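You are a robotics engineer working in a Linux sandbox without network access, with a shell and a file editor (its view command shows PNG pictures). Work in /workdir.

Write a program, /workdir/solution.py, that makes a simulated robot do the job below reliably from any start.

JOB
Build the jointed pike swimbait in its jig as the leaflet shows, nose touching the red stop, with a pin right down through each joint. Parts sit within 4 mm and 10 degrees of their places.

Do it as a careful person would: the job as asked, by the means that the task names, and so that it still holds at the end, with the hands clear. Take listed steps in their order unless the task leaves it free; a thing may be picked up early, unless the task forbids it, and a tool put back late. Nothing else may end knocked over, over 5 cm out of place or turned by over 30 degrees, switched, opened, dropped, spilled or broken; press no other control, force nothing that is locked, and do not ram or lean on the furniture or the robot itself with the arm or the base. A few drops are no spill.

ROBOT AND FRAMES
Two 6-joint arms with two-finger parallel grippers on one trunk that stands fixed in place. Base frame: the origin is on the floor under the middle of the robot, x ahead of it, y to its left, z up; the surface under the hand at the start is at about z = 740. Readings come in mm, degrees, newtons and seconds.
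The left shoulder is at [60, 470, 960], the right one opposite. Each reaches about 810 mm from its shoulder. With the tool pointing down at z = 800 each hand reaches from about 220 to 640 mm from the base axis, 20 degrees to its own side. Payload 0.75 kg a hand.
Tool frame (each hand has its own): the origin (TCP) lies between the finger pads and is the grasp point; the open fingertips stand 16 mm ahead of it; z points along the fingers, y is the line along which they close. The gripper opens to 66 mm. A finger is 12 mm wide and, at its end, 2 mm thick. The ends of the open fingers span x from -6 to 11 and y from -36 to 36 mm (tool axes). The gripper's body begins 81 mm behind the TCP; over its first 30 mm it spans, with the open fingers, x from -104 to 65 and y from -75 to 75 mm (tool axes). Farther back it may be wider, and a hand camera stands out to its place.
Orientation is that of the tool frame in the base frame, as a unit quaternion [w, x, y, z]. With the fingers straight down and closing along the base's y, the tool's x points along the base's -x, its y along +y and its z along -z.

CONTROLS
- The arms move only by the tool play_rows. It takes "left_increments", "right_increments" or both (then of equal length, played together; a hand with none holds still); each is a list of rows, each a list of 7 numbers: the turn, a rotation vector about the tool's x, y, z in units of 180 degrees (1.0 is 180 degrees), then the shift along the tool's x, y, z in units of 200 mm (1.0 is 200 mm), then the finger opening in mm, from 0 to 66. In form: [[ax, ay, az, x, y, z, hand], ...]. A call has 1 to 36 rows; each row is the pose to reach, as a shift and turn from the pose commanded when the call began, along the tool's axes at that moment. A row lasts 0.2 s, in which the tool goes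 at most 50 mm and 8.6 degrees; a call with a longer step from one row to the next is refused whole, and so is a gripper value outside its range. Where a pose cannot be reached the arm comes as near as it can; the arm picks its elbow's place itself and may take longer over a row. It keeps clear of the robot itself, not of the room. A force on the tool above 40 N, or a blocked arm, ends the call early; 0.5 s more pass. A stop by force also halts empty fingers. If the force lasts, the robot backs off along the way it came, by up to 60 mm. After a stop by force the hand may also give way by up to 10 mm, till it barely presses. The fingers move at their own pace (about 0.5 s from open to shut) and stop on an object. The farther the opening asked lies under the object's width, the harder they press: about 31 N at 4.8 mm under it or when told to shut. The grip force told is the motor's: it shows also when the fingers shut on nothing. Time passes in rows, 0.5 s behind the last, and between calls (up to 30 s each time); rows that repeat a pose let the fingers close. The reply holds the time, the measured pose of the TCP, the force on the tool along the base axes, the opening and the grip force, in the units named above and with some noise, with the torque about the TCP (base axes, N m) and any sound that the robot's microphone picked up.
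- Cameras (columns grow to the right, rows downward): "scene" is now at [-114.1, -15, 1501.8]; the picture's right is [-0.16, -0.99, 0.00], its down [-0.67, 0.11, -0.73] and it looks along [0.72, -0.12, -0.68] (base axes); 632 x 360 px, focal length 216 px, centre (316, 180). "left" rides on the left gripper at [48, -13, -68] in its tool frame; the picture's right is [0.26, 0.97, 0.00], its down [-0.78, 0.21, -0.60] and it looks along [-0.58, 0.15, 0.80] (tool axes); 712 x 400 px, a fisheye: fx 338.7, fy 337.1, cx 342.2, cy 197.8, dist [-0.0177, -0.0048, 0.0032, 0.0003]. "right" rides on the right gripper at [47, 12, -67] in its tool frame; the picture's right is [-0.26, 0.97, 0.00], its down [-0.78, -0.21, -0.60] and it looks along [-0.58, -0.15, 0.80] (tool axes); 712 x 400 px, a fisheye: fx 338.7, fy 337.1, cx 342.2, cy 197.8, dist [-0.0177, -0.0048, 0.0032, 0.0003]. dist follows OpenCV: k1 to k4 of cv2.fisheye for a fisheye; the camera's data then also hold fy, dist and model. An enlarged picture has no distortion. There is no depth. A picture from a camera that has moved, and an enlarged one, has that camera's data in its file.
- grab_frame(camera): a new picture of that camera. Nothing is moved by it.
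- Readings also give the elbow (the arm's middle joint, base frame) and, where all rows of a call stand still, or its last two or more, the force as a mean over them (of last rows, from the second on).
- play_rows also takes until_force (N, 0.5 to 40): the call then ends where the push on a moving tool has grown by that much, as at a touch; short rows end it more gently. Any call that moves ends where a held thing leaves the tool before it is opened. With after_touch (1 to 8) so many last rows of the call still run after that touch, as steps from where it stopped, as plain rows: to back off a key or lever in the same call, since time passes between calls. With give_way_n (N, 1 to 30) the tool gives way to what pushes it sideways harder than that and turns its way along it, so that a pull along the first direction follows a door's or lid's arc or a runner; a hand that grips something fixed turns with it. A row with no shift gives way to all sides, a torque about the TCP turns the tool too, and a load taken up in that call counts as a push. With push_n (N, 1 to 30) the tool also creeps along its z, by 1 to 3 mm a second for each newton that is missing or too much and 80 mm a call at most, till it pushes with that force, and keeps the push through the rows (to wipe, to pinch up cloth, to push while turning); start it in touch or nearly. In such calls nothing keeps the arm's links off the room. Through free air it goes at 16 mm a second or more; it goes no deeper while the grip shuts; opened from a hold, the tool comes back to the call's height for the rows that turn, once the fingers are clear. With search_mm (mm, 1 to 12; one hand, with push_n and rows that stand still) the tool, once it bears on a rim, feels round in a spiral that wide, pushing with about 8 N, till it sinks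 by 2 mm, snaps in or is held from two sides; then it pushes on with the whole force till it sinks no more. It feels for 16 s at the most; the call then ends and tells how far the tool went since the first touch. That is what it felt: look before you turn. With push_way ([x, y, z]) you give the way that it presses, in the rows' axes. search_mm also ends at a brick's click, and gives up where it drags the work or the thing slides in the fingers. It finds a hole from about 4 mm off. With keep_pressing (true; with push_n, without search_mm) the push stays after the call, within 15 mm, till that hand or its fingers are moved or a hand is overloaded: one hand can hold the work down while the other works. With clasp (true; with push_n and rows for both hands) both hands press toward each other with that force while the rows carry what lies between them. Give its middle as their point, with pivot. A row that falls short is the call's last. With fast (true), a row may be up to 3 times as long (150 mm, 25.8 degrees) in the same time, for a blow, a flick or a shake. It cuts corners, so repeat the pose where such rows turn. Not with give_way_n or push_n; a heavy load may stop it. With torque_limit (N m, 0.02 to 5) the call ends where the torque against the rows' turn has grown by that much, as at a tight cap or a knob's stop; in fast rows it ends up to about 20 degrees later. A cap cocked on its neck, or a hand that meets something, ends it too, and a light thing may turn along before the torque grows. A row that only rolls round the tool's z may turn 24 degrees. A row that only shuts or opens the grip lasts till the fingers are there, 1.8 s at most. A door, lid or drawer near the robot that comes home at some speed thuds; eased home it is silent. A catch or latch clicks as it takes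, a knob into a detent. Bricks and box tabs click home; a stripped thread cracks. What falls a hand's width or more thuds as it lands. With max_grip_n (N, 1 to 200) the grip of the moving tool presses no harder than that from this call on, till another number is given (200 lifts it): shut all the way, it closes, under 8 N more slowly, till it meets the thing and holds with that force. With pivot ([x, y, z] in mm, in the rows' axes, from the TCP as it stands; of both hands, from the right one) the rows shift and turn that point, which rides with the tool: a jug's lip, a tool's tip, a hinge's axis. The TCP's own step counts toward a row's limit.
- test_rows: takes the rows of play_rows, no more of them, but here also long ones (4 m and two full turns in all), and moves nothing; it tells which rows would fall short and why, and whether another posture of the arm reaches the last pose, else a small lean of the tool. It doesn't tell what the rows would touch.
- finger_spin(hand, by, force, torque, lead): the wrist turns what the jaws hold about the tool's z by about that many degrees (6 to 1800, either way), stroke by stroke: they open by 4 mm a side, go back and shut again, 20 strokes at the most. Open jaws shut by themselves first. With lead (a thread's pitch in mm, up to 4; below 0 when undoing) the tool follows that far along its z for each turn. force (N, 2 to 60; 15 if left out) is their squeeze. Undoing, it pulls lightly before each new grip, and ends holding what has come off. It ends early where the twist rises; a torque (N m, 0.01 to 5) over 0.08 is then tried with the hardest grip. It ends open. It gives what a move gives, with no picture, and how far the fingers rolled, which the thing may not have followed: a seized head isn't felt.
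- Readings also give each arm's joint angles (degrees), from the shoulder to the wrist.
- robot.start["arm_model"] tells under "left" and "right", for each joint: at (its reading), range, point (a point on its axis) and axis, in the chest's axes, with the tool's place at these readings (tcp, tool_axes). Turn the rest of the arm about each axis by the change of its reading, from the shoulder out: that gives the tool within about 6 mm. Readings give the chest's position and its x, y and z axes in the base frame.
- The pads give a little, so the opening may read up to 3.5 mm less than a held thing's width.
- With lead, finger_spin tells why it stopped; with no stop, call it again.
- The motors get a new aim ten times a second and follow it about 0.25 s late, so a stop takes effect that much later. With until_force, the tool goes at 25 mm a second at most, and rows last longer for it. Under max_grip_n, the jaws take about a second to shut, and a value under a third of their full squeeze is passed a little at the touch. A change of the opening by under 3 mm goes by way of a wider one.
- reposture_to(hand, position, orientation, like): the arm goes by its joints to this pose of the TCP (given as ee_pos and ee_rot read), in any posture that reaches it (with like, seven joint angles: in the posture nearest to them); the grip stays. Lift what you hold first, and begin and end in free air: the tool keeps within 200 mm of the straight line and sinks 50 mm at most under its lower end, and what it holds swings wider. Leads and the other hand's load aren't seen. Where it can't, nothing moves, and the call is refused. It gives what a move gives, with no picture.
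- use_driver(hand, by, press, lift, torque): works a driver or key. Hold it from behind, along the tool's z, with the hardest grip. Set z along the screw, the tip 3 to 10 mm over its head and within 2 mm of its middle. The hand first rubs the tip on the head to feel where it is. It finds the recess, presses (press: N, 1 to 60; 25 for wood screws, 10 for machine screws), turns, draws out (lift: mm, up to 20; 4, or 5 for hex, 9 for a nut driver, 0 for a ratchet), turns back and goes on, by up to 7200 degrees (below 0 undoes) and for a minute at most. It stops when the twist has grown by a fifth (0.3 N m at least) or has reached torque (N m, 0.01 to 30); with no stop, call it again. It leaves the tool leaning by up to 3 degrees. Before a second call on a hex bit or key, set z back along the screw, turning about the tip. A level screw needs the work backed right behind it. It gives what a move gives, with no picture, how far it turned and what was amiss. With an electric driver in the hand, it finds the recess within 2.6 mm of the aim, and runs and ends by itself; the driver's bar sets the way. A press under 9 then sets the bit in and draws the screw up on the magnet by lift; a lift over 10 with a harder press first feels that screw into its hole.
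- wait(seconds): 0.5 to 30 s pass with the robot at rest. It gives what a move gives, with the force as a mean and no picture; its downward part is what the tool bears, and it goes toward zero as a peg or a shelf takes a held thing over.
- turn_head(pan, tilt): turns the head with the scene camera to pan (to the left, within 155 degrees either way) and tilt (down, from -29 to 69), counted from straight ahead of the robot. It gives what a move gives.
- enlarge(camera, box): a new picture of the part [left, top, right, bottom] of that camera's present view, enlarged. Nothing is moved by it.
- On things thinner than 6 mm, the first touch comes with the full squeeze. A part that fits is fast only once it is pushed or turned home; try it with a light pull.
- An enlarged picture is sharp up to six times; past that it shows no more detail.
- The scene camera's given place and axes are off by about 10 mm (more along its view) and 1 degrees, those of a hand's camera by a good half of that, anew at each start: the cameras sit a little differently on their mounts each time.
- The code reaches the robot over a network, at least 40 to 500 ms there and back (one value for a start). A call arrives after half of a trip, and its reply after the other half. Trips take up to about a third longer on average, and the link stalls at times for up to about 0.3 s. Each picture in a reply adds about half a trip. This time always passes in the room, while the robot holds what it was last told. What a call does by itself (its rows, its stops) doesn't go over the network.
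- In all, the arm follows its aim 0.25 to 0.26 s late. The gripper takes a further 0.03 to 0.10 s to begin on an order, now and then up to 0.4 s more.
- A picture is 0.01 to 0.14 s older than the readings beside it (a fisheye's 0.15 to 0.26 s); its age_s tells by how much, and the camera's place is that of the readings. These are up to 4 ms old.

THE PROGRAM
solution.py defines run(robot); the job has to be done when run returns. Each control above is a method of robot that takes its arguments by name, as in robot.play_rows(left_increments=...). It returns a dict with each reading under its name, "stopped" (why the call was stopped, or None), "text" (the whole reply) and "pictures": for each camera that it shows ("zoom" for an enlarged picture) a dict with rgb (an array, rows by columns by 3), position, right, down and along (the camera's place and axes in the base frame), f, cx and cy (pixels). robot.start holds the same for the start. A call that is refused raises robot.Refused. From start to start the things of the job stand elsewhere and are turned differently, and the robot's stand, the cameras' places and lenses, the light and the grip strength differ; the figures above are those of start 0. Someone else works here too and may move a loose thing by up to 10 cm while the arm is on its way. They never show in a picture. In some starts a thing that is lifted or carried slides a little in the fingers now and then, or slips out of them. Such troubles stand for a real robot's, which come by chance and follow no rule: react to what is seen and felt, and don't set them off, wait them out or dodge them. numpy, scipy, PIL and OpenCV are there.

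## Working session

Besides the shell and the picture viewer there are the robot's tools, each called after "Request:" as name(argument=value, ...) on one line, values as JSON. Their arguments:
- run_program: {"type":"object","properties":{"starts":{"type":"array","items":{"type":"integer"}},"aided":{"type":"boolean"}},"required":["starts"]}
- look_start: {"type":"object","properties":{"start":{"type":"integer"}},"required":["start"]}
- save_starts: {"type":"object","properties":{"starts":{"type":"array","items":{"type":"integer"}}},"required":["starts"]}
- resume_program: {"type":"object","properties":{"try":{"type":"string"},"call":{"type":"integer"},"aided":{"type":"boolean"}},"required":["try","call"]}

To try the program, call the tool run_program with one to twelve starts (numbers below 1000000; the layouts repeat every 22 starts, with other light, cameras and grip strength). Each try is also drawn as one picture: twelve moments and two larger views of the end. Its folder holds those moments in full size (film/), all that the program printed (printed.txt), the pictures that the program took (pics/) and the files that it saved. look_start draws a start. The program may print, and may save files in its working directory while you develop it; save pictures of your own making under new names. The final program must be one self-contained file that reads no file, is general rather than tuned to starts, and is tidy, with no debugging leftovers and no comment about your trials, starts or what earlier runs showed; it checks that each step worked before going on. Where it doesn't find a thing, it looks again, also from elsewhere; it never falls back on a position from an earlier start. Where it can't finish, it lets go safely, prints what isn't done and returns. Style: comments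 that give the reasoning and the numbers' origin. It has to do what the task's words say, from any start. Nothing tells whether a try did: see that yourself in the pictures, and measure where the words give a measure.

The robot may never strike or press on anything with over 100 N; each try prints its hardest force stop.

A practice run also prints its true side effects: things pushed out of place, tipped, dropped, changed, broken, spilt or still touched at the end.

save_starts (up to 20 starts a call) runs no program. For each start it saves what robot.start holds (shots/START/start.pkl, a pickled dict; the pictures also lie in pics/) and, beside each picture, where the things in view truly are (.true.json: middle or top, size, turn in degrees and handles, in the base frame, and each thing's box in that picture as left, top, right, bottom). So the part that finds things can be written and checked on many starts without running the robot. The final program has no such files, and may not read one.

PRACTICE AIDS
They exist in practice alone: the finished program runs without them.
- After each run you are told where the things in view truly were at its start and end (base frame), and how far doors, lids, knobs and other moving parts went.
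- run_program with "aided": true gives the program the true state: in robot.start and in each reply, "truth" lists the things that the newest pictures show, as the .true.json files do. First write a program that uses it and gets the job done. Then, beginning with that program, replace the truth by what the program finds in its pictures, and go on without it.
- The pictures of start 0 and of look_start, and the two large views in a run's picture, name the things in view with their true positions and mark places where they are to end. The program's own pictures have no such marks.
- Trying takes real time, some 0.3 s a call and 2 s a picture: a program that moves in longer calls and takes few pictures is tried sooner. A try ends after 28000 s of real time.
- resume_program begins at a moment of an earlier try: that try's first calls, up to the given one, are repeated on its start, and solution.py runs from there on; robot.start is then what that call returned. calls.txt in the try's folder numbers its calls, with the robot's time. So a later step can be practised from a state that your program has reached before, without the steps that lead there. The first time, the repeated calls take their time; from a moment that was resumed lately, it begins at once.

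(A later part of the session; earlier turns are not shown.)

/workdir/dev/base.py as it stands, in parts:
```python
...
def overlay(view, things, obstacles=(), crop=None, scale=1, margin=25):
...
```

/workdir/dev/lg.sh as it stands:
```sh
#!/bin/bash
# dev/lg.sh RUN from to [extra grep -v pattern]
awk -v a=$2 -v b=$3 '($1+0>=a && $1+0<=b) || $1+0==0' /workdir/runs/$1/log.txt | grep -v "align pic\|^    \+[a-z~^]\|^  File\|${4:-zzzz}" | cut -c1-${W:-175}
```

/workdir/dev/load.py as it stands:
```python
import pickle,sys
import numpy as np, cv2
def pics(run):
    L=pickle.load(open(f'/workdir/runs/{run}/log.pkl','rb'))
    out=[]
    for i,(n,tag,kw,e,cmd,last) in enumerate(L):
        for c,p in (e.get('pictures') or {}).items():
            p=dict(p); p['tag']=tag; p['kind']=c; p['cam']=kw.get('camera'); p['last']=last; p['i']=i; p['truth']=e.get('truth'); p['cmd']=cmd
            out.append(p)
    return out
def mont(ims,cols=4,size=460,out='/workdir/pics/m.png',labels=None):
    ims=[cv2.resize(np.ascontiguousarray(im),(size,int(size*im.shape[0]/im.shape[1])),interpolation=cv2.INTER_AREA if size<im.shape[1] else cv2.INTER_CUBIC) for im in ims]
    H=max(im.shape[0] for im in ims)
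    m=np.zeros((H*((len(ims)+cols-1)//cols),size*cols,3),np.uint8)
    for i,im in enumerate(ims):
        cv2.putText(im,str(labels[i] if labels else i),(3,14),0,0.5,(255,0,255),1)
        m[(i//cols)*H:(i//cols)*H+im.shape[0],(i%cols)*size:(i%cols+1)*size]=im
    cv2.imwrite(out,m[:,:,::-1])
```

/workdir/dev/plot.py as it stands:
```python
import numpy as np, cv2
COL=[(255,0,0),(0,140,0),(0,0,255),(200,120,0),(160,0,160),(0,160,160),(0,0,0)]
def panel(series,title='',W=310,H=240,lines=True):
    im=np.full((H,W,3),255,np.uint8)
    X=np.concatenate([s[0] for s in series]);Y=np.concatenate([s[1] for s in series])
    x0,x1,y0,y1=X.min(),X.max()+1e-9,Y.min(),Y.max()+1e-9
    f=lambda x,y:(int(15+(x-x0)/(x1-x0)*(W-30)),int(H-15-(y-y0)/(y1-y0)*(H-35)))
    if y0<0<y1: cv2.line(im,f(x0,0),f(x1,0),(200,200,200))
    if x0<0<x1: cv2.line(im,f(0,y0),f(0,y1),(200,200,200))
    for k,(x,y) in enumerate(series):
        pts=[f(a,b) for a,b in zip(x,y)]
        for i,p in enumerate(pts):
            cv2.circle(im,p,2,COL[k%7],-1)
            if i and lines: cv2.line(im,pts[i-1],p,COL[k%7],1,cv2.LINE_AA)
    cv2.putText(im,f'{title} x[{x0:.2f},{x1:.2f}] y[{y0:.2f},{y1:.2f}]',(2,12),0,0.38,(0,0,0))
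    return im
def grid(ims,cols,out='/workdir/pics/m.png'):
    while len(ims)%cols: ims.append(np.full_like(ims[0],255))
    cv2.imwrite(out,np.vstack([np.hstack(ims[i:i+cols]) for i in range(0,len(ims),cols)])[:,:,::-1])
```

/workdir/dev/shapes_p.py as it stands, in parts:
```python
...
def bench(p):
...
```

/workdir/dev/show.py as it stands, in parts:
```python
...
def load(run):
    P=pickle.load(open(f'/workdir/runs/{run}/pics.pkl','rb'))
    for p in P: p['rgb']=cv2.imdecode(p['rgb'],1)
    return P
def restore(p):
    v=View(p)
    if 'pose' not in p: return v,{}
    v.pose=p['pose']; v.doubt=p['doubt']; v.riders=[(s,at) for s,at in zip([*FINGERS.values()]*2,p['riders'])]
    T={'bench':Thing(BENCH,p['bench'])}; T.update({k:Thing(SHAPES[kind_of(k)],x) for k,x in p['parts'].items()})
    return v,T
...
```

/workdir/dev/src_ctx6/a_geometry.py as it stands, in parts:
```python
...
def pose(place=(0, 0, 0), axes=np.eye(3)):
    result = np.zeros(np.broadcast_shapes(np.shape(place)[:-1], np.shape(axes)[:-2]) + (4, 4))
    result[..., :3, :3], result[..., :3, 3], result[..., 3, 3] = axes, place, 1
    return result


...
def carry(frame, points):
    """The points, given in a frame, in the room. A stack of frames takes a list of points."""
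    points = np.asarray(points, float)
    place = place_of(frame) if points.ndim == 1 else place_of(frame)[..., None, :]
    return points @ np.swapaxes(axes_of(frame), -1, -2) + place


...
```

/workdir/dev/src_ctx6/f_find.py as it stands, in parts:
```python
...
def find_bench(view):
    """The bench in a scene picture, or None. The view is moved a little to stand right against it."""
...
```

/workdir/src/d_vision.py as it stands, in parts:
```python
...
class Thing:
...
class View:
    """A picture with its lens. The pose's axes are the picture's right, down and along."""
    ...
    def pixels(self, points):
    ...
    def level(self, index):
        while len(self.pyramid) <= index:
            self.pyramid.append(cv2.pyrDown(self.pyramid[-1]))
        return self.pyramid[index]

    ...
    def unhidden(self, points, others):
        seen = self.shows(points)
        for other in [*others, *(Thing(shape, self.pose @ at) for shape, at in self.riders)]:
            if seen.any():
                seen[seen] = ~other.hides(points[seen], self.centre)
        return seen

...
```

```bash
cd /workdir && W=200 dev/lg.sh 031_start80 298 415 "glide\|travel\|fingers\|settle\|review" | sed 's/hinge pin.*//'
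```

```text
 298  501.8 PROUD pin 3 -0.2 [62] 0.70 [163.9  -3.2  46.8] r[-0.4 -0.2 -1.6]
 298  501.8 === CHECKPOINT tail fin real 558 cpu 34
 298  501.8 TRUTH head [38.  0. 21.] y0 t0; chest seg [94. -1. 22.] y-1 t0; belly seg [142.  -3.  22.] y-1 t0; tail segm [187.  -3.  21.] y0 t0; 
 298  501.8 take tail fin left at [-0.5  0.   7. ] tilt 30 camera up
 301  512.5 track tail fin pics [63] 0.87 [ 76.4 115.4   4.5] r[-2.6 -0.4 -0.7] moved [ 0.6  0.6  0.2 -0.5  2.6 -0.7]
 303  514.8 track tail fin pics [64] 0.88 [ 76.3 115.4   4.7] r[-2.6 -0.2 -0.7] moved [0.  0.1 0.1 0.2 0.  0. ]
 306  519.2 sink l True 2 miss [-1.  -2.1 -1.6] F[-6.   1.2  3.5] w22.3 g0
 308  521.6 sink l False 1 miss [1.7 3.4 9. ] F[-4.8  1.9  1.1] w22.3 g0
 312  526.2 sink l True 3 miss [-0.4 -0.5  0.3] F[-0.5 -0.6  1.4] w22.3 g0
 317  533.2 draw_out True 4 F[-0.3 -0.4 -3.3] w5.8 g33
 321  545.1 take tail fin right at [24.  0.  2.] tilt 40 camera up
 324  550.1 grip tail fin pics [66, 67] 0.74 moved (tool axes) [-0.6  0.5  1.9  1.2 -1.5  0.4]
 327  554.2 grip tail fin pics [68, 69] 0.66 moved (tool axes) [-0.2  0.1  0.2 -1.2 -0.5 -0.9]
 337  573.9 land r False 1 miss [0.1 2.1 9.7] F[-3.  -2.1  0.3] w2.7 g33
 341  579.0 grip tail fin pics [72, 73] 0.76 moved (tool axes) [ 0.7  0.1  1.  -0.  -2.9 -0.9]
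 341  579.0 SIGHT tail fin True [72, 73] tip [-0.8  2.2 17. ] axis [-3.6 -1.1] host [158.9  -2.1  -0.1] r[ 0.5 -0.5 -1.1] ['0.73', '0.74', '0.75', '0.69']
 343  586.8 sink r True 1 miss [-0.7 -0.4  1.1] F[-3.1 -2.   0.8] w2.7 g33
 346  592.2 sink r True 2 miss [-0.4  1.6  0.4] F[-2.  -1.8  1.4] w2.7 g33
 348  596.4 sink r True 1 miss [ 0.4  0.1 -0.1] F[-3.4 -3.4  0.7] w2.7 g33
 348  596.4 land r True 7 miss [ 0.4  0.1 -0.1] F[-3.4 -3.4  0.7] w2.7 g33
 350  596.4 grip tail fin pics [74, 75] 0.75 moved (tool axes) [-0.1  0.1  0.1  0.  -0.  -0.6]
 350  596.4 SIGHT tail fin True [74, 75] tip [ 0.1 -0.1  5.4] axis [-0.7 -0.8] host [158.7  -2.2  -0.1] r[ 0.5 -0.3 -0.7] ['0.75', '0.72', '0.72', '0.74']
 355  605.0 sink r False 5 miss [-1.6  1.1  6.4] F[ 2.4 -0.9  4.4] w2.7 g33
 357  605.0 grip tail fin pics [76, 77] 0.74 moved (tool axes) [-0.   0.   0.2 -0.2  0.2 -0.2]
 357  605.0 SIGHT tail fin True [76, 77] tip [-0.9  1.  -0.8] axis [ 0.2 -1.7] host [158.5  -2.1  -0.1] r[ 0.4 -0.1 -0.7] ['0.73', '0.70', '0.72', '0.75']
 361  614.2 sink r True 3 miss [-0.4  1.6  0.3] F[0.9 0.6 0.6] w2.7 g33
 364  619.6 sink r True 2 miss [-0.7  2.2  0.7] F[-0.3 -0.8  1.9] w2.7 g33
 366  623.9 sink r True 1 miss [-0.2  0.9  0.5] F[-3.9 -4.   1.5] w2.7 g33
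 368  628.0 sink r True 1 miss [-0.5  0.8 -0.1] F[-2.6 -3.3  1.8] w2.7 g33
 372  634.6 sink r True 3 miss [ 0.1  0.6 -1.5] F[1.  0.6 1.6] w2.7 g33
 372  634.6 land r True 15 miss [ 0.1  0.6 -1.5] F[1.  0.6 1.6] w2.7 g33
 374  634.6 grip tail fin pics [78, 79] 0.76 moved (tool axes) [ 0.1  0.  -0.2  0.3  0.1 -0.3]
 374  634.6 SIGHT tail fin True [78, 79] tip [-0.2  0.5  3.6] axis [ 0.3 -0.7] host [158.5  -2.   -0. ] r[ 0.5 -0.1 -1. ] ['0.75', '0.72', '0.72', '0.75']
 378  642.0 sink r False 4 miss [-0.9  1.6  5.6] F[ 1.7 -0.2  5.6] w2.7 g33
 380  642.0 grip tail fin pics [80, 81] 0.75 moved (tool axes) [-0.   0.1  0.7 -0.7  0.1 -0.3]
 380  642.0 SIGHT tail fin True [80, 81] tip [-0.7  1.2 -1.1] axis [ 1.2 -1.7] host [158.3  -1.7  -0.1] r[-0.6  0.1 -1. ] ['0.76', '0.69', '0.76', '0.74']
 382  648.8 sink r True 1 miss [ 0.1 -1.1 -1. ] F[-5.5 -4.1  0.7] w2.7 g33
 385  654.2 sink r True 2 miss [ 0.1  1.5 -0.7] F[1.9 1.  0.4] w2.7 g33
 388  659.5 sink r True 2 miss [ 0.1  1.4 -1.1] F[ 1.3 -0.2  0.9] w2.7 g33
 392  666.2 sink r True 3 miss [-0.5  1.2  0.4] F[0.8 0.1 0.7] w2.7 g33
 394  670.4 sink r True 1 miss [-0.   0.7 -0.4] F[-1.8 -2.1  1.9] w2.7 g33
 394  670.4 land r True 14 miss [-0.   0.7 -0.4] F[-1.8 -2.1  1.9] w2.7 g33
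 396  670.4 grip tail fin pics [82, 83] 0.72 moved (tool axes) [-0.8 -0.1 -0.7 -0.4 -0.2  0.2]
 396  670.4 SIGHT tail fin True [82, 83] tip [0.8 2.1 4.1] axis [0.1 0.8] host [158.2  -1.8  -0.2] r[ 0.2  0.  -0.9] ['0.76', '0.73', '0.74', '0.75']
 400  678.9 sink r True 3 miss [-0.1 -0.2 -1.7] F[1.5 1.1 0.9] w2.7 g33
 400  678.9 land r True 4 miss [-0.1 -0.2 -1.7] F[1.5 1.1 0.9] w2.7 g33
 402  678.9 grip tail fin pics [84, 85] 0.73 moved (tool axes) [ 0.6  0.2  0.1  0.1  0.1 -0.3]
 402  678.9 SIGHT tail fin True [84, 85] tip [-0.3 -0.7  3.4] axis [ 0.3 -0.9] host [158.2  -1.9  -0.2] r[ 0.2  0.  -0.9] ['0.75', '0.68', '0.75', '0.74']
 405  684.9 sink r False 3 miss [-0.  -1.1  4.8] F[-5.5 -4.3  5.7] w2.7 g33
 407  684.9 grip tail fin pics [86, 87] 0.74 moved (tool axes) [ 0.  -0.1  0.5 -0.1  0.2 -0.2]
 407  684.9 SIGHT tail fin True [86, 87] tip [ 0.3 -1.5 -2.2] axis [ 0.6 -0.9] host [158.   -1.6  -0.2] r[-0.1  0.1 -0.9] ['0.76', '0.68', '0.77', '0.72']
 411  692.3 sink r True 4 miss [1.3 0.7 0.9] F[-5.9 -5.5  3.5] w2.7 g32
 415  696.5 PROUD tail fin 2.4 [88] 0.77 [205.4  -6.8  24.6] r[2.9 4.  3.6]
 415  696.5 === CHECKPOINT dorsal fin real 834 cpu 61
 415  696.5 TRUTH head [38.  0. 21.] y0 t0; chest seg [94. -1. 22.] y-1 t0; belly seg [141.  -2.  22.] y-1 t0; tail segm [186.  -2.  21.] y-2 t1; tail fin [233.  -3.  24.] y-1 t6; 
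 415  696.5 take dorsal fin left at [ 4.  0. 10.] tilt 47 camera down
```

```bash
cd /workdir && python3 - <<'E'
import pickle
for r in ('031_start80','031_start68'):
    P=pickle.load(open('runs/%s/pics.pkl'%r,'rb'))
    for i in (2,len(P)-2):
        for t in P[i]['truth'] or []:
            if 'fin' in t['name'] or 'tail' in t['name'] or 'jig' in t['name']: print(r,i,{k:v for k,v in t.items() if k!='box'})
E
cat dev/show.py; cat dev/base.py
```

```text
031_start80 2 {'name': 'pike tail segment', 'centre': [382.0, 182.0, 761.0], 'size': [56.0, 25.0, 42.0], 'yaw': 31.0, 'tilt': 0, 'foot_top_z': [740.0, 782.0]}
031_start80 2 {'name': 'tail fin', 'centre': [600.0, 122.0, 774.0], 'size': [62.0, 7.0, 44.0], 'yaw': -90.0, 'tilt': 3, 'foot_top_z': [751.0, 798.0]}
031_start80 2 {'name': 'dorsal fin', 'centre': [600.0, 28.0, 779.0], 'size': [26.0, 4.0, 36.0], 'yaw': -90.0, 'tilt': 0, 'foot_top_z': [761.0, 797.0]}
031_start80 120 {'name': 'pike tail segment', 'centre': [486.0, 41.0, 790.0], 'size': [56.0, 25.0, 42.0], 'yaw': -90.0, 'tilt': 2, 'foot_top_z': [768.0, 812.0]}
031_start80 120 {'name': 'tail fin', 'centre': [485.0, -6.0, 795.0], 'size': [62.0, 7.0, 44.0], 'yaw': -92.0, 'tilt': 6, 'foot_top_z': [770.0, 820.0]}
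031_start80 120 {'name': 'dorsal fin', 'centre': [486.0, 39.0, 815.0], 'size': [26.0, 4.0, 36.0], 'yaw': -90.0, 'tilt': 2, 'foot_top_z': [797.0, 834.0]}
031_start80 120 {'name': 'swimbait jig', 'centre': [485.0, 98.0, 771.0], 'size': [285.0, 70.0, 40.0], 'yaw': -90.0, 'tilt': 0, 'foot_top_z': [751.0, 791.0]}
031_start68 2 {'name': 'pike tail segment', 'centre': [526.0, 433.0, 751.0], 'size': [56.0, 25.0, 42.0], 'yaw': 34.0, 'tilt': 90, 'foot_top_z': [737.0, 766.0]}
031_start68 2 {'name': 'tail fin', 'centre': [600.0, 72.0, 774.0], 'size': [62.0, 7.0, 44.0], 'yaw': -90.0, 'tilt': 3, 'foot_top_z': [751.0, 798.0]}
031_start68 2 {'name': 'dorsal fin', 'centre': [600.0, -22.0, 779.0], 'size': [26.0, 4.0, 36.0], 'yaw': -90.0, 'tilt': 0, 'foot_top_z': [761.0, 797.0]}
031_start68 150 {'name': 'pike tail segment', 'centre': [487.0, -10.0, 790.0], 'size': [56.0, 25.0, 42.0], 'yaw': -92.0, 'tilt': 1, 'foot_top_z': [769.0, 811.0]}
031_start68 150 {'name': 'tail fin', 'centre': [483.0, -57.0, 793.0], 'size': [62.0, 7.0, 44.0], 'yaw': -96.0, 'tilt': 6, 'foot_top_z': [768.0, 818.0]}
031_start68 150 {'name': 'dorsal fin', 'centre': [487.0, -12.0, 815.0], 'size': [26.0, 4.0, 36.0], 'yaw': -92.0, 'tilt': 1, 'foot_top_z': [797.0, 833.0]}
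031_start68 150 {'name': 'swimbait jig', 'centre': [485.0, 47.0, 771.0], 'size': [285.0, 70.0, 40.0], 'yaw': -90.0, 'tilt': 0, 'foot_top_z': [751.0, 791.0]}
"""python3 dev/show.py RUN cols size idx[r] ... (r = raw, no overlay)"""
exec(open('/workdir/dev/base.py').read())
def load(run):
    P=pickle.load(open(f'/workdir/runs/{run}/pics.pkl','rb'))
    for p in P: p['rgb']=cv2.imdecode(p['rgb'],1)
    return P
def restore(p):
    v=View(p)
    if 'pose' not in p: return v,{}
    v.pose=p['pose']; v.doubt=p['doubt']; v.riders=[(s,at) for s,at in zip([*FINGERS.values()]*2,p['riders'])]
    T={'bench':Thing(BENCH,p['bench'])}; T.update({k:Thing(SHAPES[kind_of(k)],x) for k,x in p['parts'].items()})
    return v,T
if __name__=='__main__' and len(sys.argv)>4:
    P=load(sys.argv[1]); ims=[]
    for a in sys.argv[4:]:
        v,T=restore(P[int(a.rstrip('r'))])
        ims.append(v.rgb if a.endswith('r') or not T else overlay(v,[*T.values(),*(Thing(s,v.pose@at) for s,at in v.riders)]))
    mont(ims,int(sys.argv[2]),int(sys.argv[3]),labels=sys.argv[4:])
import sys, pickle, json, time, os, glob
sys.path.insert(0, '/workdir/dev')
from load import pics, mont
for f in sorted(glob.glob('/workdir/src/[a-z]_*.py')):
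    exec(compile(open(f).read(), f, 'exec'))
import plot
np.set_printoptions(precision=2, suppress=True, linewidth=200)
class FakeRobot:
    def __init__(self, s=0): self.start = pickle.load(open(f'/workdir/shots/{s}/start.pkl', 'rb'))
def overlay(view, things, obstacles=(), crop=None, scale=1, margin=25):
    pts = [view.pixels(view.outline(t, [*things, *obstacles])[0]) for t in things]
    im = view.rgb
    lo = np.zeros(2, int)
    if crop:
        a = np.vstack(pts if crop is True else pts[:crop])
        if len(a) > 3:
            c = (a.min(0)+a.max(0))/2; r = (a.max(0)-a.min(0)).max()/2+margin
            lo = (c-r).astype(int); n = int(2*r)
            im = cv2.warpAffine(im, np.c_[np.eye(2), -lo], (n, n)); scale = 712/n
    im = cv2.resize(im, None, fx=scale, fy=scale, interpolation=cv2.INTER_CUBIC)
    for k, p in enumerate(pts):
        for u, v in (p-lo+0.5)*scale-0.5:
            cv2.circle(im, (int(u*8), int(v*8)), 10, [(255, 0, 255), (0, 255, 255), (255, 255, 0), (255, 0, 0), (0, 255, 0), (255,128,0)][k % 6], -1, cv2.LINE_AA, 3)
    return im
```

```bash
cd /workdir && python3 dev/show.py 031_start67 2 700 1r 2r 14r 15r && python3 - <<'E'
import pickle
P=pickle.load(open('/workdir/runs/031_start67/pics.pkl','rb'))
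print([(i,p['cam'],p['call'],p.get('tag'),round(p['f'])) for i,p in enumerate(P)])
E
```

```text
[(0, 'scene', 4, None, 292), (1, 'scene', 5, None, 557), (2, 'scene', 6, None, 1320), (3, 'scene', 7, None, 1266), (4, 'scene', 8, None, 1462), (5, 'right', 10, None, 339), (6, 'right', 11, 'align', 339), (7, 'right', 14, 'align', 339), (8, 'left', 18, None, 339), (9, 'left', 19, 'align', 339), (10, 'left', 22, 'align', 339), (11, 'left', 24, 'track', 339), (12, 'left', 26, 'track', 339), (13, 'scene', 37, None, 550), (14, 'scene', 38, None, 1311), (15, 'scene', 39, None, 1268)]
```

View /workdir/pics/m.png

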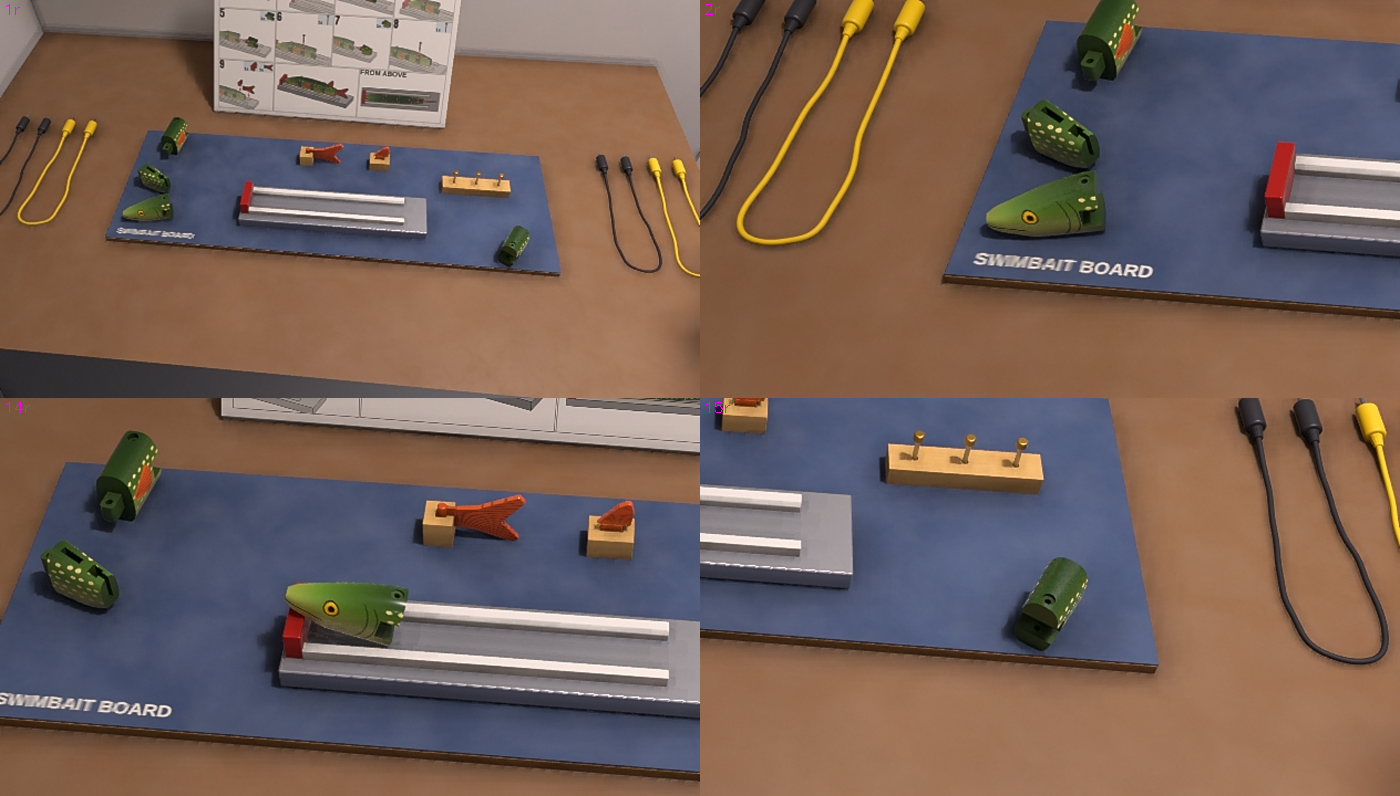

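```bash
cd /workdir && W=190 dev/lg.sh 031_start68 108 124 "glide\|fingers\|settle\|review" ; echo; W=190 dev/lg.sh 031_start72 110 124 "glide\|fingers\|settle\|review"; echo; W=190 dev/lg.sh 031_start79 129 170 "glide\|fingers\|review";  echo; W=190 dev/lg.sh 031_start79 232 242 "glide\|fingers\|review"; echo;  W=190 dev/lg.sh 031_start68 49 80 "glide\|fingers\|settle\|review"
```

```text
 108  173.3 track chest pics [25] 0.69 [61.7 -0.4  0.1] r[0.5 0.  0.5] moved [ 0.  -0.5  0.1  0.  -0.5  0.5]
 108  173.3 HOME chest misfit 1.1 [-0.2  0.1  0.6] r[ 0.7  0.4 -1.2] [61.9 -0.3  0.1] r[0.7 0.  0.5]
 108  173.3 === CHECKPOINT pin 1 real 220 cpu 17
 108  173.3 TRUTH head [38. -1. 21.] y-2 t0; chest seg [94. -1. 22.] y1 t0;
 108  173.3 take pin 1 right at [ 0.  0. -3.] tilt 50 camera down
 109  178.1 travel r [317.3  67.2  85.4] r[-97.5  97.5  45.5] miss [  4.   -4.2 -10.4] q [ 44.  39.  89. -69.  35.  97.] F[-3.3 -3.5  2. ] w66.1 g0
 110  178.1 track pin 1 pics [26] 0.76 [315.8  76.4  23.8] r[-2.4 -1.6  0. ] moved [ 0.3  0.9  0.3 -1.6  2.4  0. ]
 112  180.0 track pin 1 pics [27] 0.40 [315.7  76.   24.1] r[-2.4 -2.7 -0.1] moved [-0.4 -0.3  0.4 -1.1 -0.  -0.1]
 112  180.0 NOT TAKEN
 118  188.7 track ? pics [31] 0.70 [316.2  74.8  23.4] r[ 0.8 -2.   0. ] moved [-0.1  0.4 -0.1 -2.  -0.8  0. ]
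 118  188.7 survey head [-0.2  0.1  0.6] r[ 0.7  0.4 -1.2]; chest [61.9 -0.3  0.1] r[0.7 0.  0.5]; belly [  12.  -120.2  -33.7] r[ 12.  -15.1  63.7]; tail [-222.8   28.4  -14.3] r[-54.9 -92.
 118  188.7 take pin 1 right at [ 0.  0. -3.] tilt 51 camera down
 119  196.6 travel r [315.9  66.8  85.2] r[-97.2  95.6  44.1] miss [ 3.7 -2.7 -9.8] q [ 45.  40.  88. -70.  37.  97.] F[-1.6 -3.2  1.5] w65.7 g0
 120  196.6 track pin 1 pics [32] 0.72 [316.3  75.1  24.1] r[ 0.6 -1.9 -0.1] moved [ 0.2 -0.1  0.7  0.1  0.2 -0.1]
 122  198.6 track pin 1 pics [33] 0.71 [316.3  74.7  24.5] r[ 1.4 -1.9  0.1] moved [-0.1 -0.   0.4 -0.  -0.8  0.2]

 110  178.7 track chest pics [23] 0.67 [63.3 -1.2 -0.2] r[ 1.6 -0.2 -0.3] moved [-0.9 -2.  -0.1 -0.2 -1.5 -0.3]
 110  178.7 HOME chest misfit 0.8 [ 1.5 -3.9 -0. ] r[-0.6  0.5  1. ] [63.3 -1.  -0.3] r[ 1.9 -0.2 -0.3]
 110  178.7 === CHECKPOINT pin 1 real 231 cpu 22
 110  178.7 TRUTH head [38. -3. 21.] y0 t0; chest seg [94. -3. 22.] y0 t0;
 110  178.7 take pin 1 right at [ 0.  0. -3.] tilt 55 camera down
 111  183.7 travel r [317.3  66.4  84.7] r[-94.2  94.2  49. ] miss [ 0.1 -0.9 -1.5] q [ 45.  39.  91. -82.  35. 107.] F[-3.3 -3.7  2. ] w65.8 g0
 112  183.7 track pin 1 pics [24] 0.77 [317.5  76.7  23.8] r[-3.2 -0.9  0. ] moved [ 0.3 -0.6  0.3 -0.9  3.1  0. ]
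 114  185.8 track pin 1 pics [25] 0.25 [317.6  76.5  23.9] r[-2.5  0.2  0.1] moved [ 0.   0.3  0.1  1.1 -0.6  0.1]
 114  185.8 NOT TAKEN
 120  194.8 track ? pics [29] 0.66 [316.2  75.   23.4] r[ 0.5 -2.   0. ] moved [ 0.   0.4 -0.  -2.  -0.5  0. ]
 120  194.8 survey head [ 1.5 -3.9 -0. ] r[-0.6  0.5  1. ]; chest [63.3 -1.  -0.3] r[ 1.9 -0.2 -0.3]; belly [427.9  63.4 -18.5] r[ 1.  -0.4  7. ]; tail [ 75.7 -87.7 -23.7] r[  -0.4    1.5 -1
 120  194.8 take pin 1 right at [ 0.  0. -3.] tilt 51 camera down
 121  202.6 travel r [315.9  67.   85.3] r[-97.5  95.8  43.9] miss [-0.7  0.7  1.4] q [ 44.  39.  86. -68.  37.  91.] F[-2.8 -4.3  1.1] w65.8 g0
 122  202.6 track pin 1 pics [30] 0.72 [316.6  75.4  24. ] r[ 0.1 -1.3 -0.1] moved [ 0.2 -0.2  0.5  0.7  0.4 -0.1]
 124  205.2 track pin 1 pics [31] 0.57 [316.5  74.9  24.4] r[ 0.7 -1.5 -0.2] moved [-0.2  0.   0.4 -0.2 -0.7 -0.1]

 129  180.9 PROUD pin 1 -0.1 [29] 0.72 [67.7 -1.4 46.3] r[-1.  -0.3  0.5]
 129  180.9 === CHECKPOINT belly real 235 cpu 18
 129  180.9 TRUTH head [39. -2. 21.] y0 t0; chest seg [95. -2. 22.] y0 t0; hinge pin [69. -2. 25.] y78 t0;
 130  185.4 take belly right at [30.  0. 22.] tilt 26 camera up
 131  188.8 travel r [ 179.3 -112.1   57.3] r[-158.6  -23.3  -26.3] miss [0.  0.3 0.7] q [ 63.  57.  46. -22.  84. -39.] F[1.5 2.  1.7] w65.9 g0
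 132  188.8 track belly pics [30] 0.65 [ 214.6 -100.3  -29.9] r[   0.7    1.2 -165.5] moved [-0.4 -0.9 -1.4  0.3 -1.2  0.9]
 133  190.5 settle r None 1 miss [-1.4  0.5  2.6] F[0.6 2.1 1.4] w42.9 g0
 134  190.5 track belly pics [31] 0.63 [ 214.2 -100.3  -29.8] r[   0.6    0.9 -165.6] moved [ 0.2  0.3  0.2  0.   0.2 -0.1]
 138  194.5 settle r None 4 miss [-0.2 -0.6 -1.1] F[0.7 1.  1.3] w42.9 g0
 139  195.5 sink r False 1 miss [ 4.4 -2.  -2.2] F[-3.8 -7.4  1. ] w42.9 g0
 141  197.4 settle r None 2 miss [ 0.2 -0.5  1.7] F[ 2.8  6.1 -1.8] w42.9 g0
 144  200.3 sink r True 3 miss [ 0.9 -1.  -0.5] F[-4.6 -6.4  1.6] w42.9 g0
 148  210.5 travel r [168.9  -1.4  83.2] r[   0.1 -159.8    0.3] miss [-2.3  2.1  2. ] q [ 43.  62.  29.  19.  76. 130.] F[-1.1 -1.  -0.4] w29.0 g23
 149  210.5 grip belly pics [32] 0.50 moved (tool axes) [ 0.5 -0.3  1.3 -8.6  1.8  0.6]
 149  210.5 TROUBLE the right arm does not reach
 150  213.6 === CHECKPOINT belly real 274 cpu 20
 150  213.6 TRUTH head [39. -2. 21.] y0 t0; chest seg [95. -2. 22.] y0 t0; belly seg [165.  -6.  98.] y-5 t12; hinge pin [69. -2. 25.] y78 t0;
 151  219.2 travel r [ 366.  -118.8   55.6] r[  46.1 -156.8   19.1] miss [-1.  -0.   1.5] q [32. 29. 98. 25. 63. 77.] F[ 4.2  2.8 -1.9] w26.4 g23
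 152  219.2 grip belly pics [33] 0.71 moved (tool axes) [-0.8  0.1  1.7  7.8 -2.1  0. ]
 153  222.2 settle r None 1 miss [ 0.2 -1.1 -0.5] F[1.5 0.5 1. ] w26.4 g22
 156  225.2 sink r False 3 miss [-0.1 -1.5  2.5] F[-1.1 -1.   6.5] w26.4 g23
 160  229.7 take belly right at [30.  0. 22.] tilt 30 camera up
 161  231.4 travel r [ 368.  -120.2   56.6] r[  39.7 -145.4   10.6] miss [-1.1 -0.4  0.8] q [ 27.  26. 107.  41.  56.  61.] F[0.  1.1 1.8] w65.6 g0
 162  231.4 track belly pics [34] 0.59 [ 335.6 -140.9  -27.9] r[-0.2 -0.1 30.8] moved [-1.3  0.   0.8 -0.1  0.2  0.3]
 163  233.0 settle r None 1 miss [-0.3 -0.3  0.7] F[1.4 0.4 2.5] w43.6 g0
 164  233.0 track belly pics [35] 0.61 [ 335.7 -140.9  -28.9] r[-0.1 -0.3 31.1] moved [ 0.   0.  -0.9 -0.2 -0.1  0.2]
 165  234.6 settle r None 1 miss [-0.8  0.1  0.1] F[-4.2 -2.3  0.8] w43.6 g0
 168  237.6 sink r True 3 miss [-1.3  0.8 -0. ] F[-1.2 -1.   0.8] w43.6 g0

 232  316.0 PROUD pin 2 0.4 [49] 0.69 [116.5  -3.4  47.2] r[ 4.8 -0.8  0.8]
 232  316.0 === CHECKPOINT tail real 397 cpu 32
 232  316.0 TRUTH head [38. -2. 21.] y0 t0; chest seg [94. -2. 22.] y0 t0; belly seg [142.   0.  22.] y1 t0; hinge pin [68. -2. 25.] y79 t0; hinge pin [118.  -2.  25.] y79 t0;
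 232  316.0 take tail left at [27.  0. 22.] tilt 29 camera up
 233  320.7 travel l [-180.    35.8   67.4] r[ -56.1 -141.4  -14.1] miss [ 4.  -2.6 -2.5] q [-26.  29.  99.  36.  49.  84.] F[-4.8  0.8  0.1] w65.9 g0
 234  320.7 track tail pics [50] 0.05 [-166.1   37.9  -20.2] r[  0.1   1.  142.2] moved [13.7  1.8 -2.2  0.7 -0.2  5.3]
 234  320.7 NOT TAKEN
 238  330.1 survey head [ 0.1 -2.6  0.5] r[-0.5  0.5  0.4]; chest [61.2 -1.5  0.5] r[1.9 0.2 0.9]; belly [112.3  -0.2   0.3] r[ 0.  -0.1  0.5]; tail [-94.4 -42.3 -17.1] r[ -0.7   0.7 136. ];
 238  330.1 take tail left at [27.  0. 22.] tilt 29 camera up
 239  336.1 travel l [-108.5  -28.5   68. ] r[ -57.  -141.   -14.5] miss [ 2.1 -1.5 -1.8] q [-38.  26. 104.  36.  52.  72.] F[-3.8  2.9  1. ] w65.9 g0
 240  336.1 track tail pics [53] 0.68 [-95.2 -42.5 -17. ] r[  0.8  -0.1 136.6] moved [-0.8  0.7  0.7  0.8 -1.1  0.6]
 241  337.7 settle l None 1 miss [ 0.6 -0.4  0.4] F[ 0.5 -0.5  1.4] w38.8 g0
 242  337.7 track tail pics [54] 0.73 [-95.4 -42.4 -17.8] r[  1.5   0.1 136.3] moved [ 0.2 -0.1 -0.5  0.5 -0.1 -0.3]

  49   90.9 track head pics [15] 0.64 [0.2 0.  0.3] r[ 0.   0.1 -0.6] moved [-0.4 -0.9  0.2  0.1 -0.  -0.6]
  49   90.9 HOME head misfit 0.0 [0.4 0.  0.4] r[ 0.   0.2 -0.6]
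  49   90.9 === CHECKPOINT chest real 118 cpu 10
  49   90.9 TRUTH head [38. -1. 21.] y-1 t0;
  49   90.9 take chest left at [33.  0. 22.] tilt 14 camera up
  50   94.4 travel l [-102.9  123.4   69.9] r[-161.9   65.1  -20. ] miss [ 3.7 -0.7 -1.1] q [-16.  52.  51. -12.  73. -60.] F[-6.1  2.4  0.2] w66.0 g0
  51   94.4 track chest pics [16] 0.66 [-122.2  144.1  -17.2] r[  0.8   0.3 -43.6] moved [-0.5 -0.2 -0.1  1.  -0.5  0.8]
  53   96.5 track chest pics [17] 0.75 [-122.3  144.2  -17.2] r[  0.9   0.2 -43.6] moved [ 0.1  0.1  0.1 -0.1 -0.   0.1]
  61  105.8 sink l False 2 miss [1.7 2.8 5.7] F[ 2.3 -0.9  0.4] w43.9 g0
  65  110.3 sink l True 3 miss [-0.5  0.6  1.1] F[ 0.4 -1.   1.7] w43.9 g0
  67  114.6 REPLY play_rows stopped in row 7 (left hand): the held thing left the tool; the commanded pose is now the measured one ["left joints allow a turn about the tool's z of: [230.0, -
  67  114.6 TROUBLE the left arm was stopped (stopped in row 7 (left hand): the held thing left the tool; the commanded pose is now the measured one)
  67  114.6 TROUBLE the chest has slipped out of the left hand
  70  118.8 === CHECKPOINT chest real 146 cpu 11
  70  118.8 TRUTH head [38. -1. 21.] y-1 t0;
  74  122.2 survey head [0.4 0.  0.4] r[ 0.   0.2 -0.6]; chest [-123.9  145.6  -17.5] r[  0.8  -0.6 -39. ]; belly [  12.1 -120.1  -33.7] r[ 11.9 -15.3  63.7]; tail [-222.8   28.5  -14.2] r[-
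  74  122.2 take chest left at [33.  0. 22.] tilt 14 camera up
  75  131.1 travel l [-103.1  126.1   69.9] r[-164.3   57.1  -19.3] miss [ 0.   1.  -0.5] q [-16.  52.  52. -11.  71. -65.] F[-7.2  2.6  0.7] w66.0 g0
  76  131.1 track chest pics [21] 0.76 [-124.   144.4  -17.5] r[  0.6  -0.3 -37.9] moved [-0.7 -0.5 -0.1  0.4  0.1  1.1]
  78  133.2 track chest pics [22] 0.77 [-124.3  144.5  -16.8] r[  0.5   0.3 -38. ] moved [ 0.   0.1  0.4  0.6 -0.  -0.1]
```

```bash
cd /workdir && python3 - <<'E'
exec(open('/workdir/dev/show.py').read().split("if __name__")[0])
ims=[];L=[]
for r,ii in (('031_start68',(26,27,33)),('031_start72',(24,25,31))):
    P=load(r)
    for i in ii:
        v,T=restore(P[i]); ims.append(overlay(v,[*T.values(),*(Thing(s,v.pose@at) for s,at in v.riders)])); L.append(str(i))
mont(ims,3,460,labels=L)
E
```

```text
(no output)
```

View /workdir/pics/m.png

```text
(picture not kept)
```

```bash
cd /workdir && cp -r src dev/src_ctx7
python3 - <<'E'
exec(open('/workdir/dev/show.py').read().split("if __name__")[0])
ims=[]
for r in ('031_start66','031_start68','031_start72','031_start73','031_start79','031_start80','028_start49','028_start53'):
    P=load(r)
    b=next(p['bench'] for p in P if 'bench' in p)
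    v=View(P[1]); bench=find_bench(v)
    L=cv2.GaussianBlur(v.level(0),(0,0),1.0)
    def at(v,L,pt,bp):
        u,w=v.pixels(carry(bp,pt)).round().astype(int); return L[w,u,1:]
    print(r,'scene pin',at(v,L,[352.3,75.2,21],bench.pose),at(v,L,[317.3,75.2,21],bench.pose),'fin',at(v,L,[100,114.5,6],bench.pose),'dors',at(v,L,[200,115,15],bench.pose),'table',at(v,L,[100,-150,-28],bench.pose),'wood',at(v,L,[335,70,-1],bench.pose),'jig',at(v,L,[255,0,0],bench.pose),'stop',at(v,L,[-6,0,21],bench.pose))
    for i in (6,9):
        v,T=restore(P[i]); 
        if not T: continue
        L=cv2.GaussianBlur(v.level(0),(0,0),1.0)
        out=[]
        for n,pt in (('pin',[352.3,75.2,21]),('fin',[100,114.5,6]),('dors',[200,115,15]),('table',[150,-110,-28]),('jig',[255,0,0])):
            if v.unhidden(carry(T['bench'].pose,[pt]),[])[0]: out+=[n,at(v,L,pt,T['bench'].pose)]
        print('    ',P[i]['cam'],*out)
E
```

```text
031_start66 scene pin [-0.11  0.26] [-0.14  0.24] fin [-0.84  0.89] dors [-0.8   0.88] table [-0.24  0.37] wood [-0.14  0.45] jig [ 0.01 -0.05] stop [-1.27  0.64]
     right fin [-0.76  0.74] dors [-0.82  0.92] jig [-0.03  0.02]
     left pin [-0.34  0.78] fin [-0.83  0.77] dors [-0.85  0.86] table [-0.26  0.34] jig [-0.03 -0.  ]
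031_start68 scene pin [-0.17  0.5 ] [-0.13  0.45] fin [-0.87  1.17] dors [-0.84  1.18] table [-0.26  0.46] wood [-0.19  0.57] jig [-0.01  0.02] stop [-1.31  0.76]
     right fin [-0.82  1.09] dors [-0.87  1.24] jig [-0.01  0.01]
     left pin [-0.32  0.9 ] fin [-0.83  1.02] dors [-0.83  1.04] table [-0.23  0.37] jig [-0.01 -0.01]
031_start72 scene pin [-0.1   0.31] [-0.1   0.33] fin [-0.83  0.94] dors [-0.83  1.01] table [-0.24  0.36] wood [-0.17  0.5 ] jig [ 0.02 -0.06] stop [-1.29  0.68]
     right fin [-0.76  0.84] dors [-0.79  0.95] jig [ 0.03 -0.1 ]
     left pin [-0.21  0.6 ] fin [-0.71  0.67] dors [-0.76  0.74] table [-0.19  0.26] jig [ 0.04 -0.08]
031_start73 scene pin [-0.14  0.55] [-0.14  0.5 ] fin [-0.83  1.02] dors [-0.82  1.11] table [-0.24  0.42] wood [-0.18  0.55] jig [ 0.02 -0.01] stop [-1.33  0.79]
     right fin [-0.86  0.99] dors [-0.93  1.17] jig [-0.09  0.1 ]
     left pin [-0.36  0.89] fin [-0.84  0.93] dors [-0.85  0.97] jig [-0.03  0.01]
031_start79 scene pin [-0.11  0.33] [-0.13  0.39] fin [-0.87  1.04] dors [-0.87  1.09] table [-0.26  0.44] wood [-0.16  0.54] jig [-0.01  0.02] stop [-1.36  0.79]
     right fin [-0.75  0.78] dors [-0.82  0.99] jig [-0.    0.04]
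     left pin [-0.26  0.84] dors [-0.82  0.89] jig [-0.03  0.05]
031_start80 scene pin [-0.1  0.4] [-0.05  0.3 ] fin [-0.78  1.01] dors [-0.79  1.14] table [-0.2   0.34] wood [-0.15  0.48] jig [ 0.06 -0.09] stop [-1.27  0.66]
     right fin [-0.78  0.91] dors [-0.82  1.14] jig [ 0.03 -0.07]
     left fin [-0.8   0.97] dors [-0.79  0.94]
028_start49 scene pin [-0.13  0.25] [-0.11  0.22] fin [-0.8  0.9] dors [-0.81  0.91] table [-0.23  0.37] wood [-0.18  0.53] jig [ 0.03 -0.05] stop [-1.29  0.7 ]
     right pin [-0.21  0.77] jig [-0.  0.]
     left table [-0.13  0.22]
028_start53 scene pin [-0.09  0.31] [-0.08  0.3 ] fin [-0.79  0.95] dors [-0.78  0.99] table [0.12 0.66] wood [-0.14  0.47] jig [ 0.05 -0.08] stop [-1.24  0.63]
     right fin [-0.73  0.8 ] dors [-0.77  0.93] jig [ 0.03 -0.05]
     left pin [-0.19  0.77] fin [-0.64  0.62] dors [-0.81  0.86] jig [ 0.01 -0.03]
```

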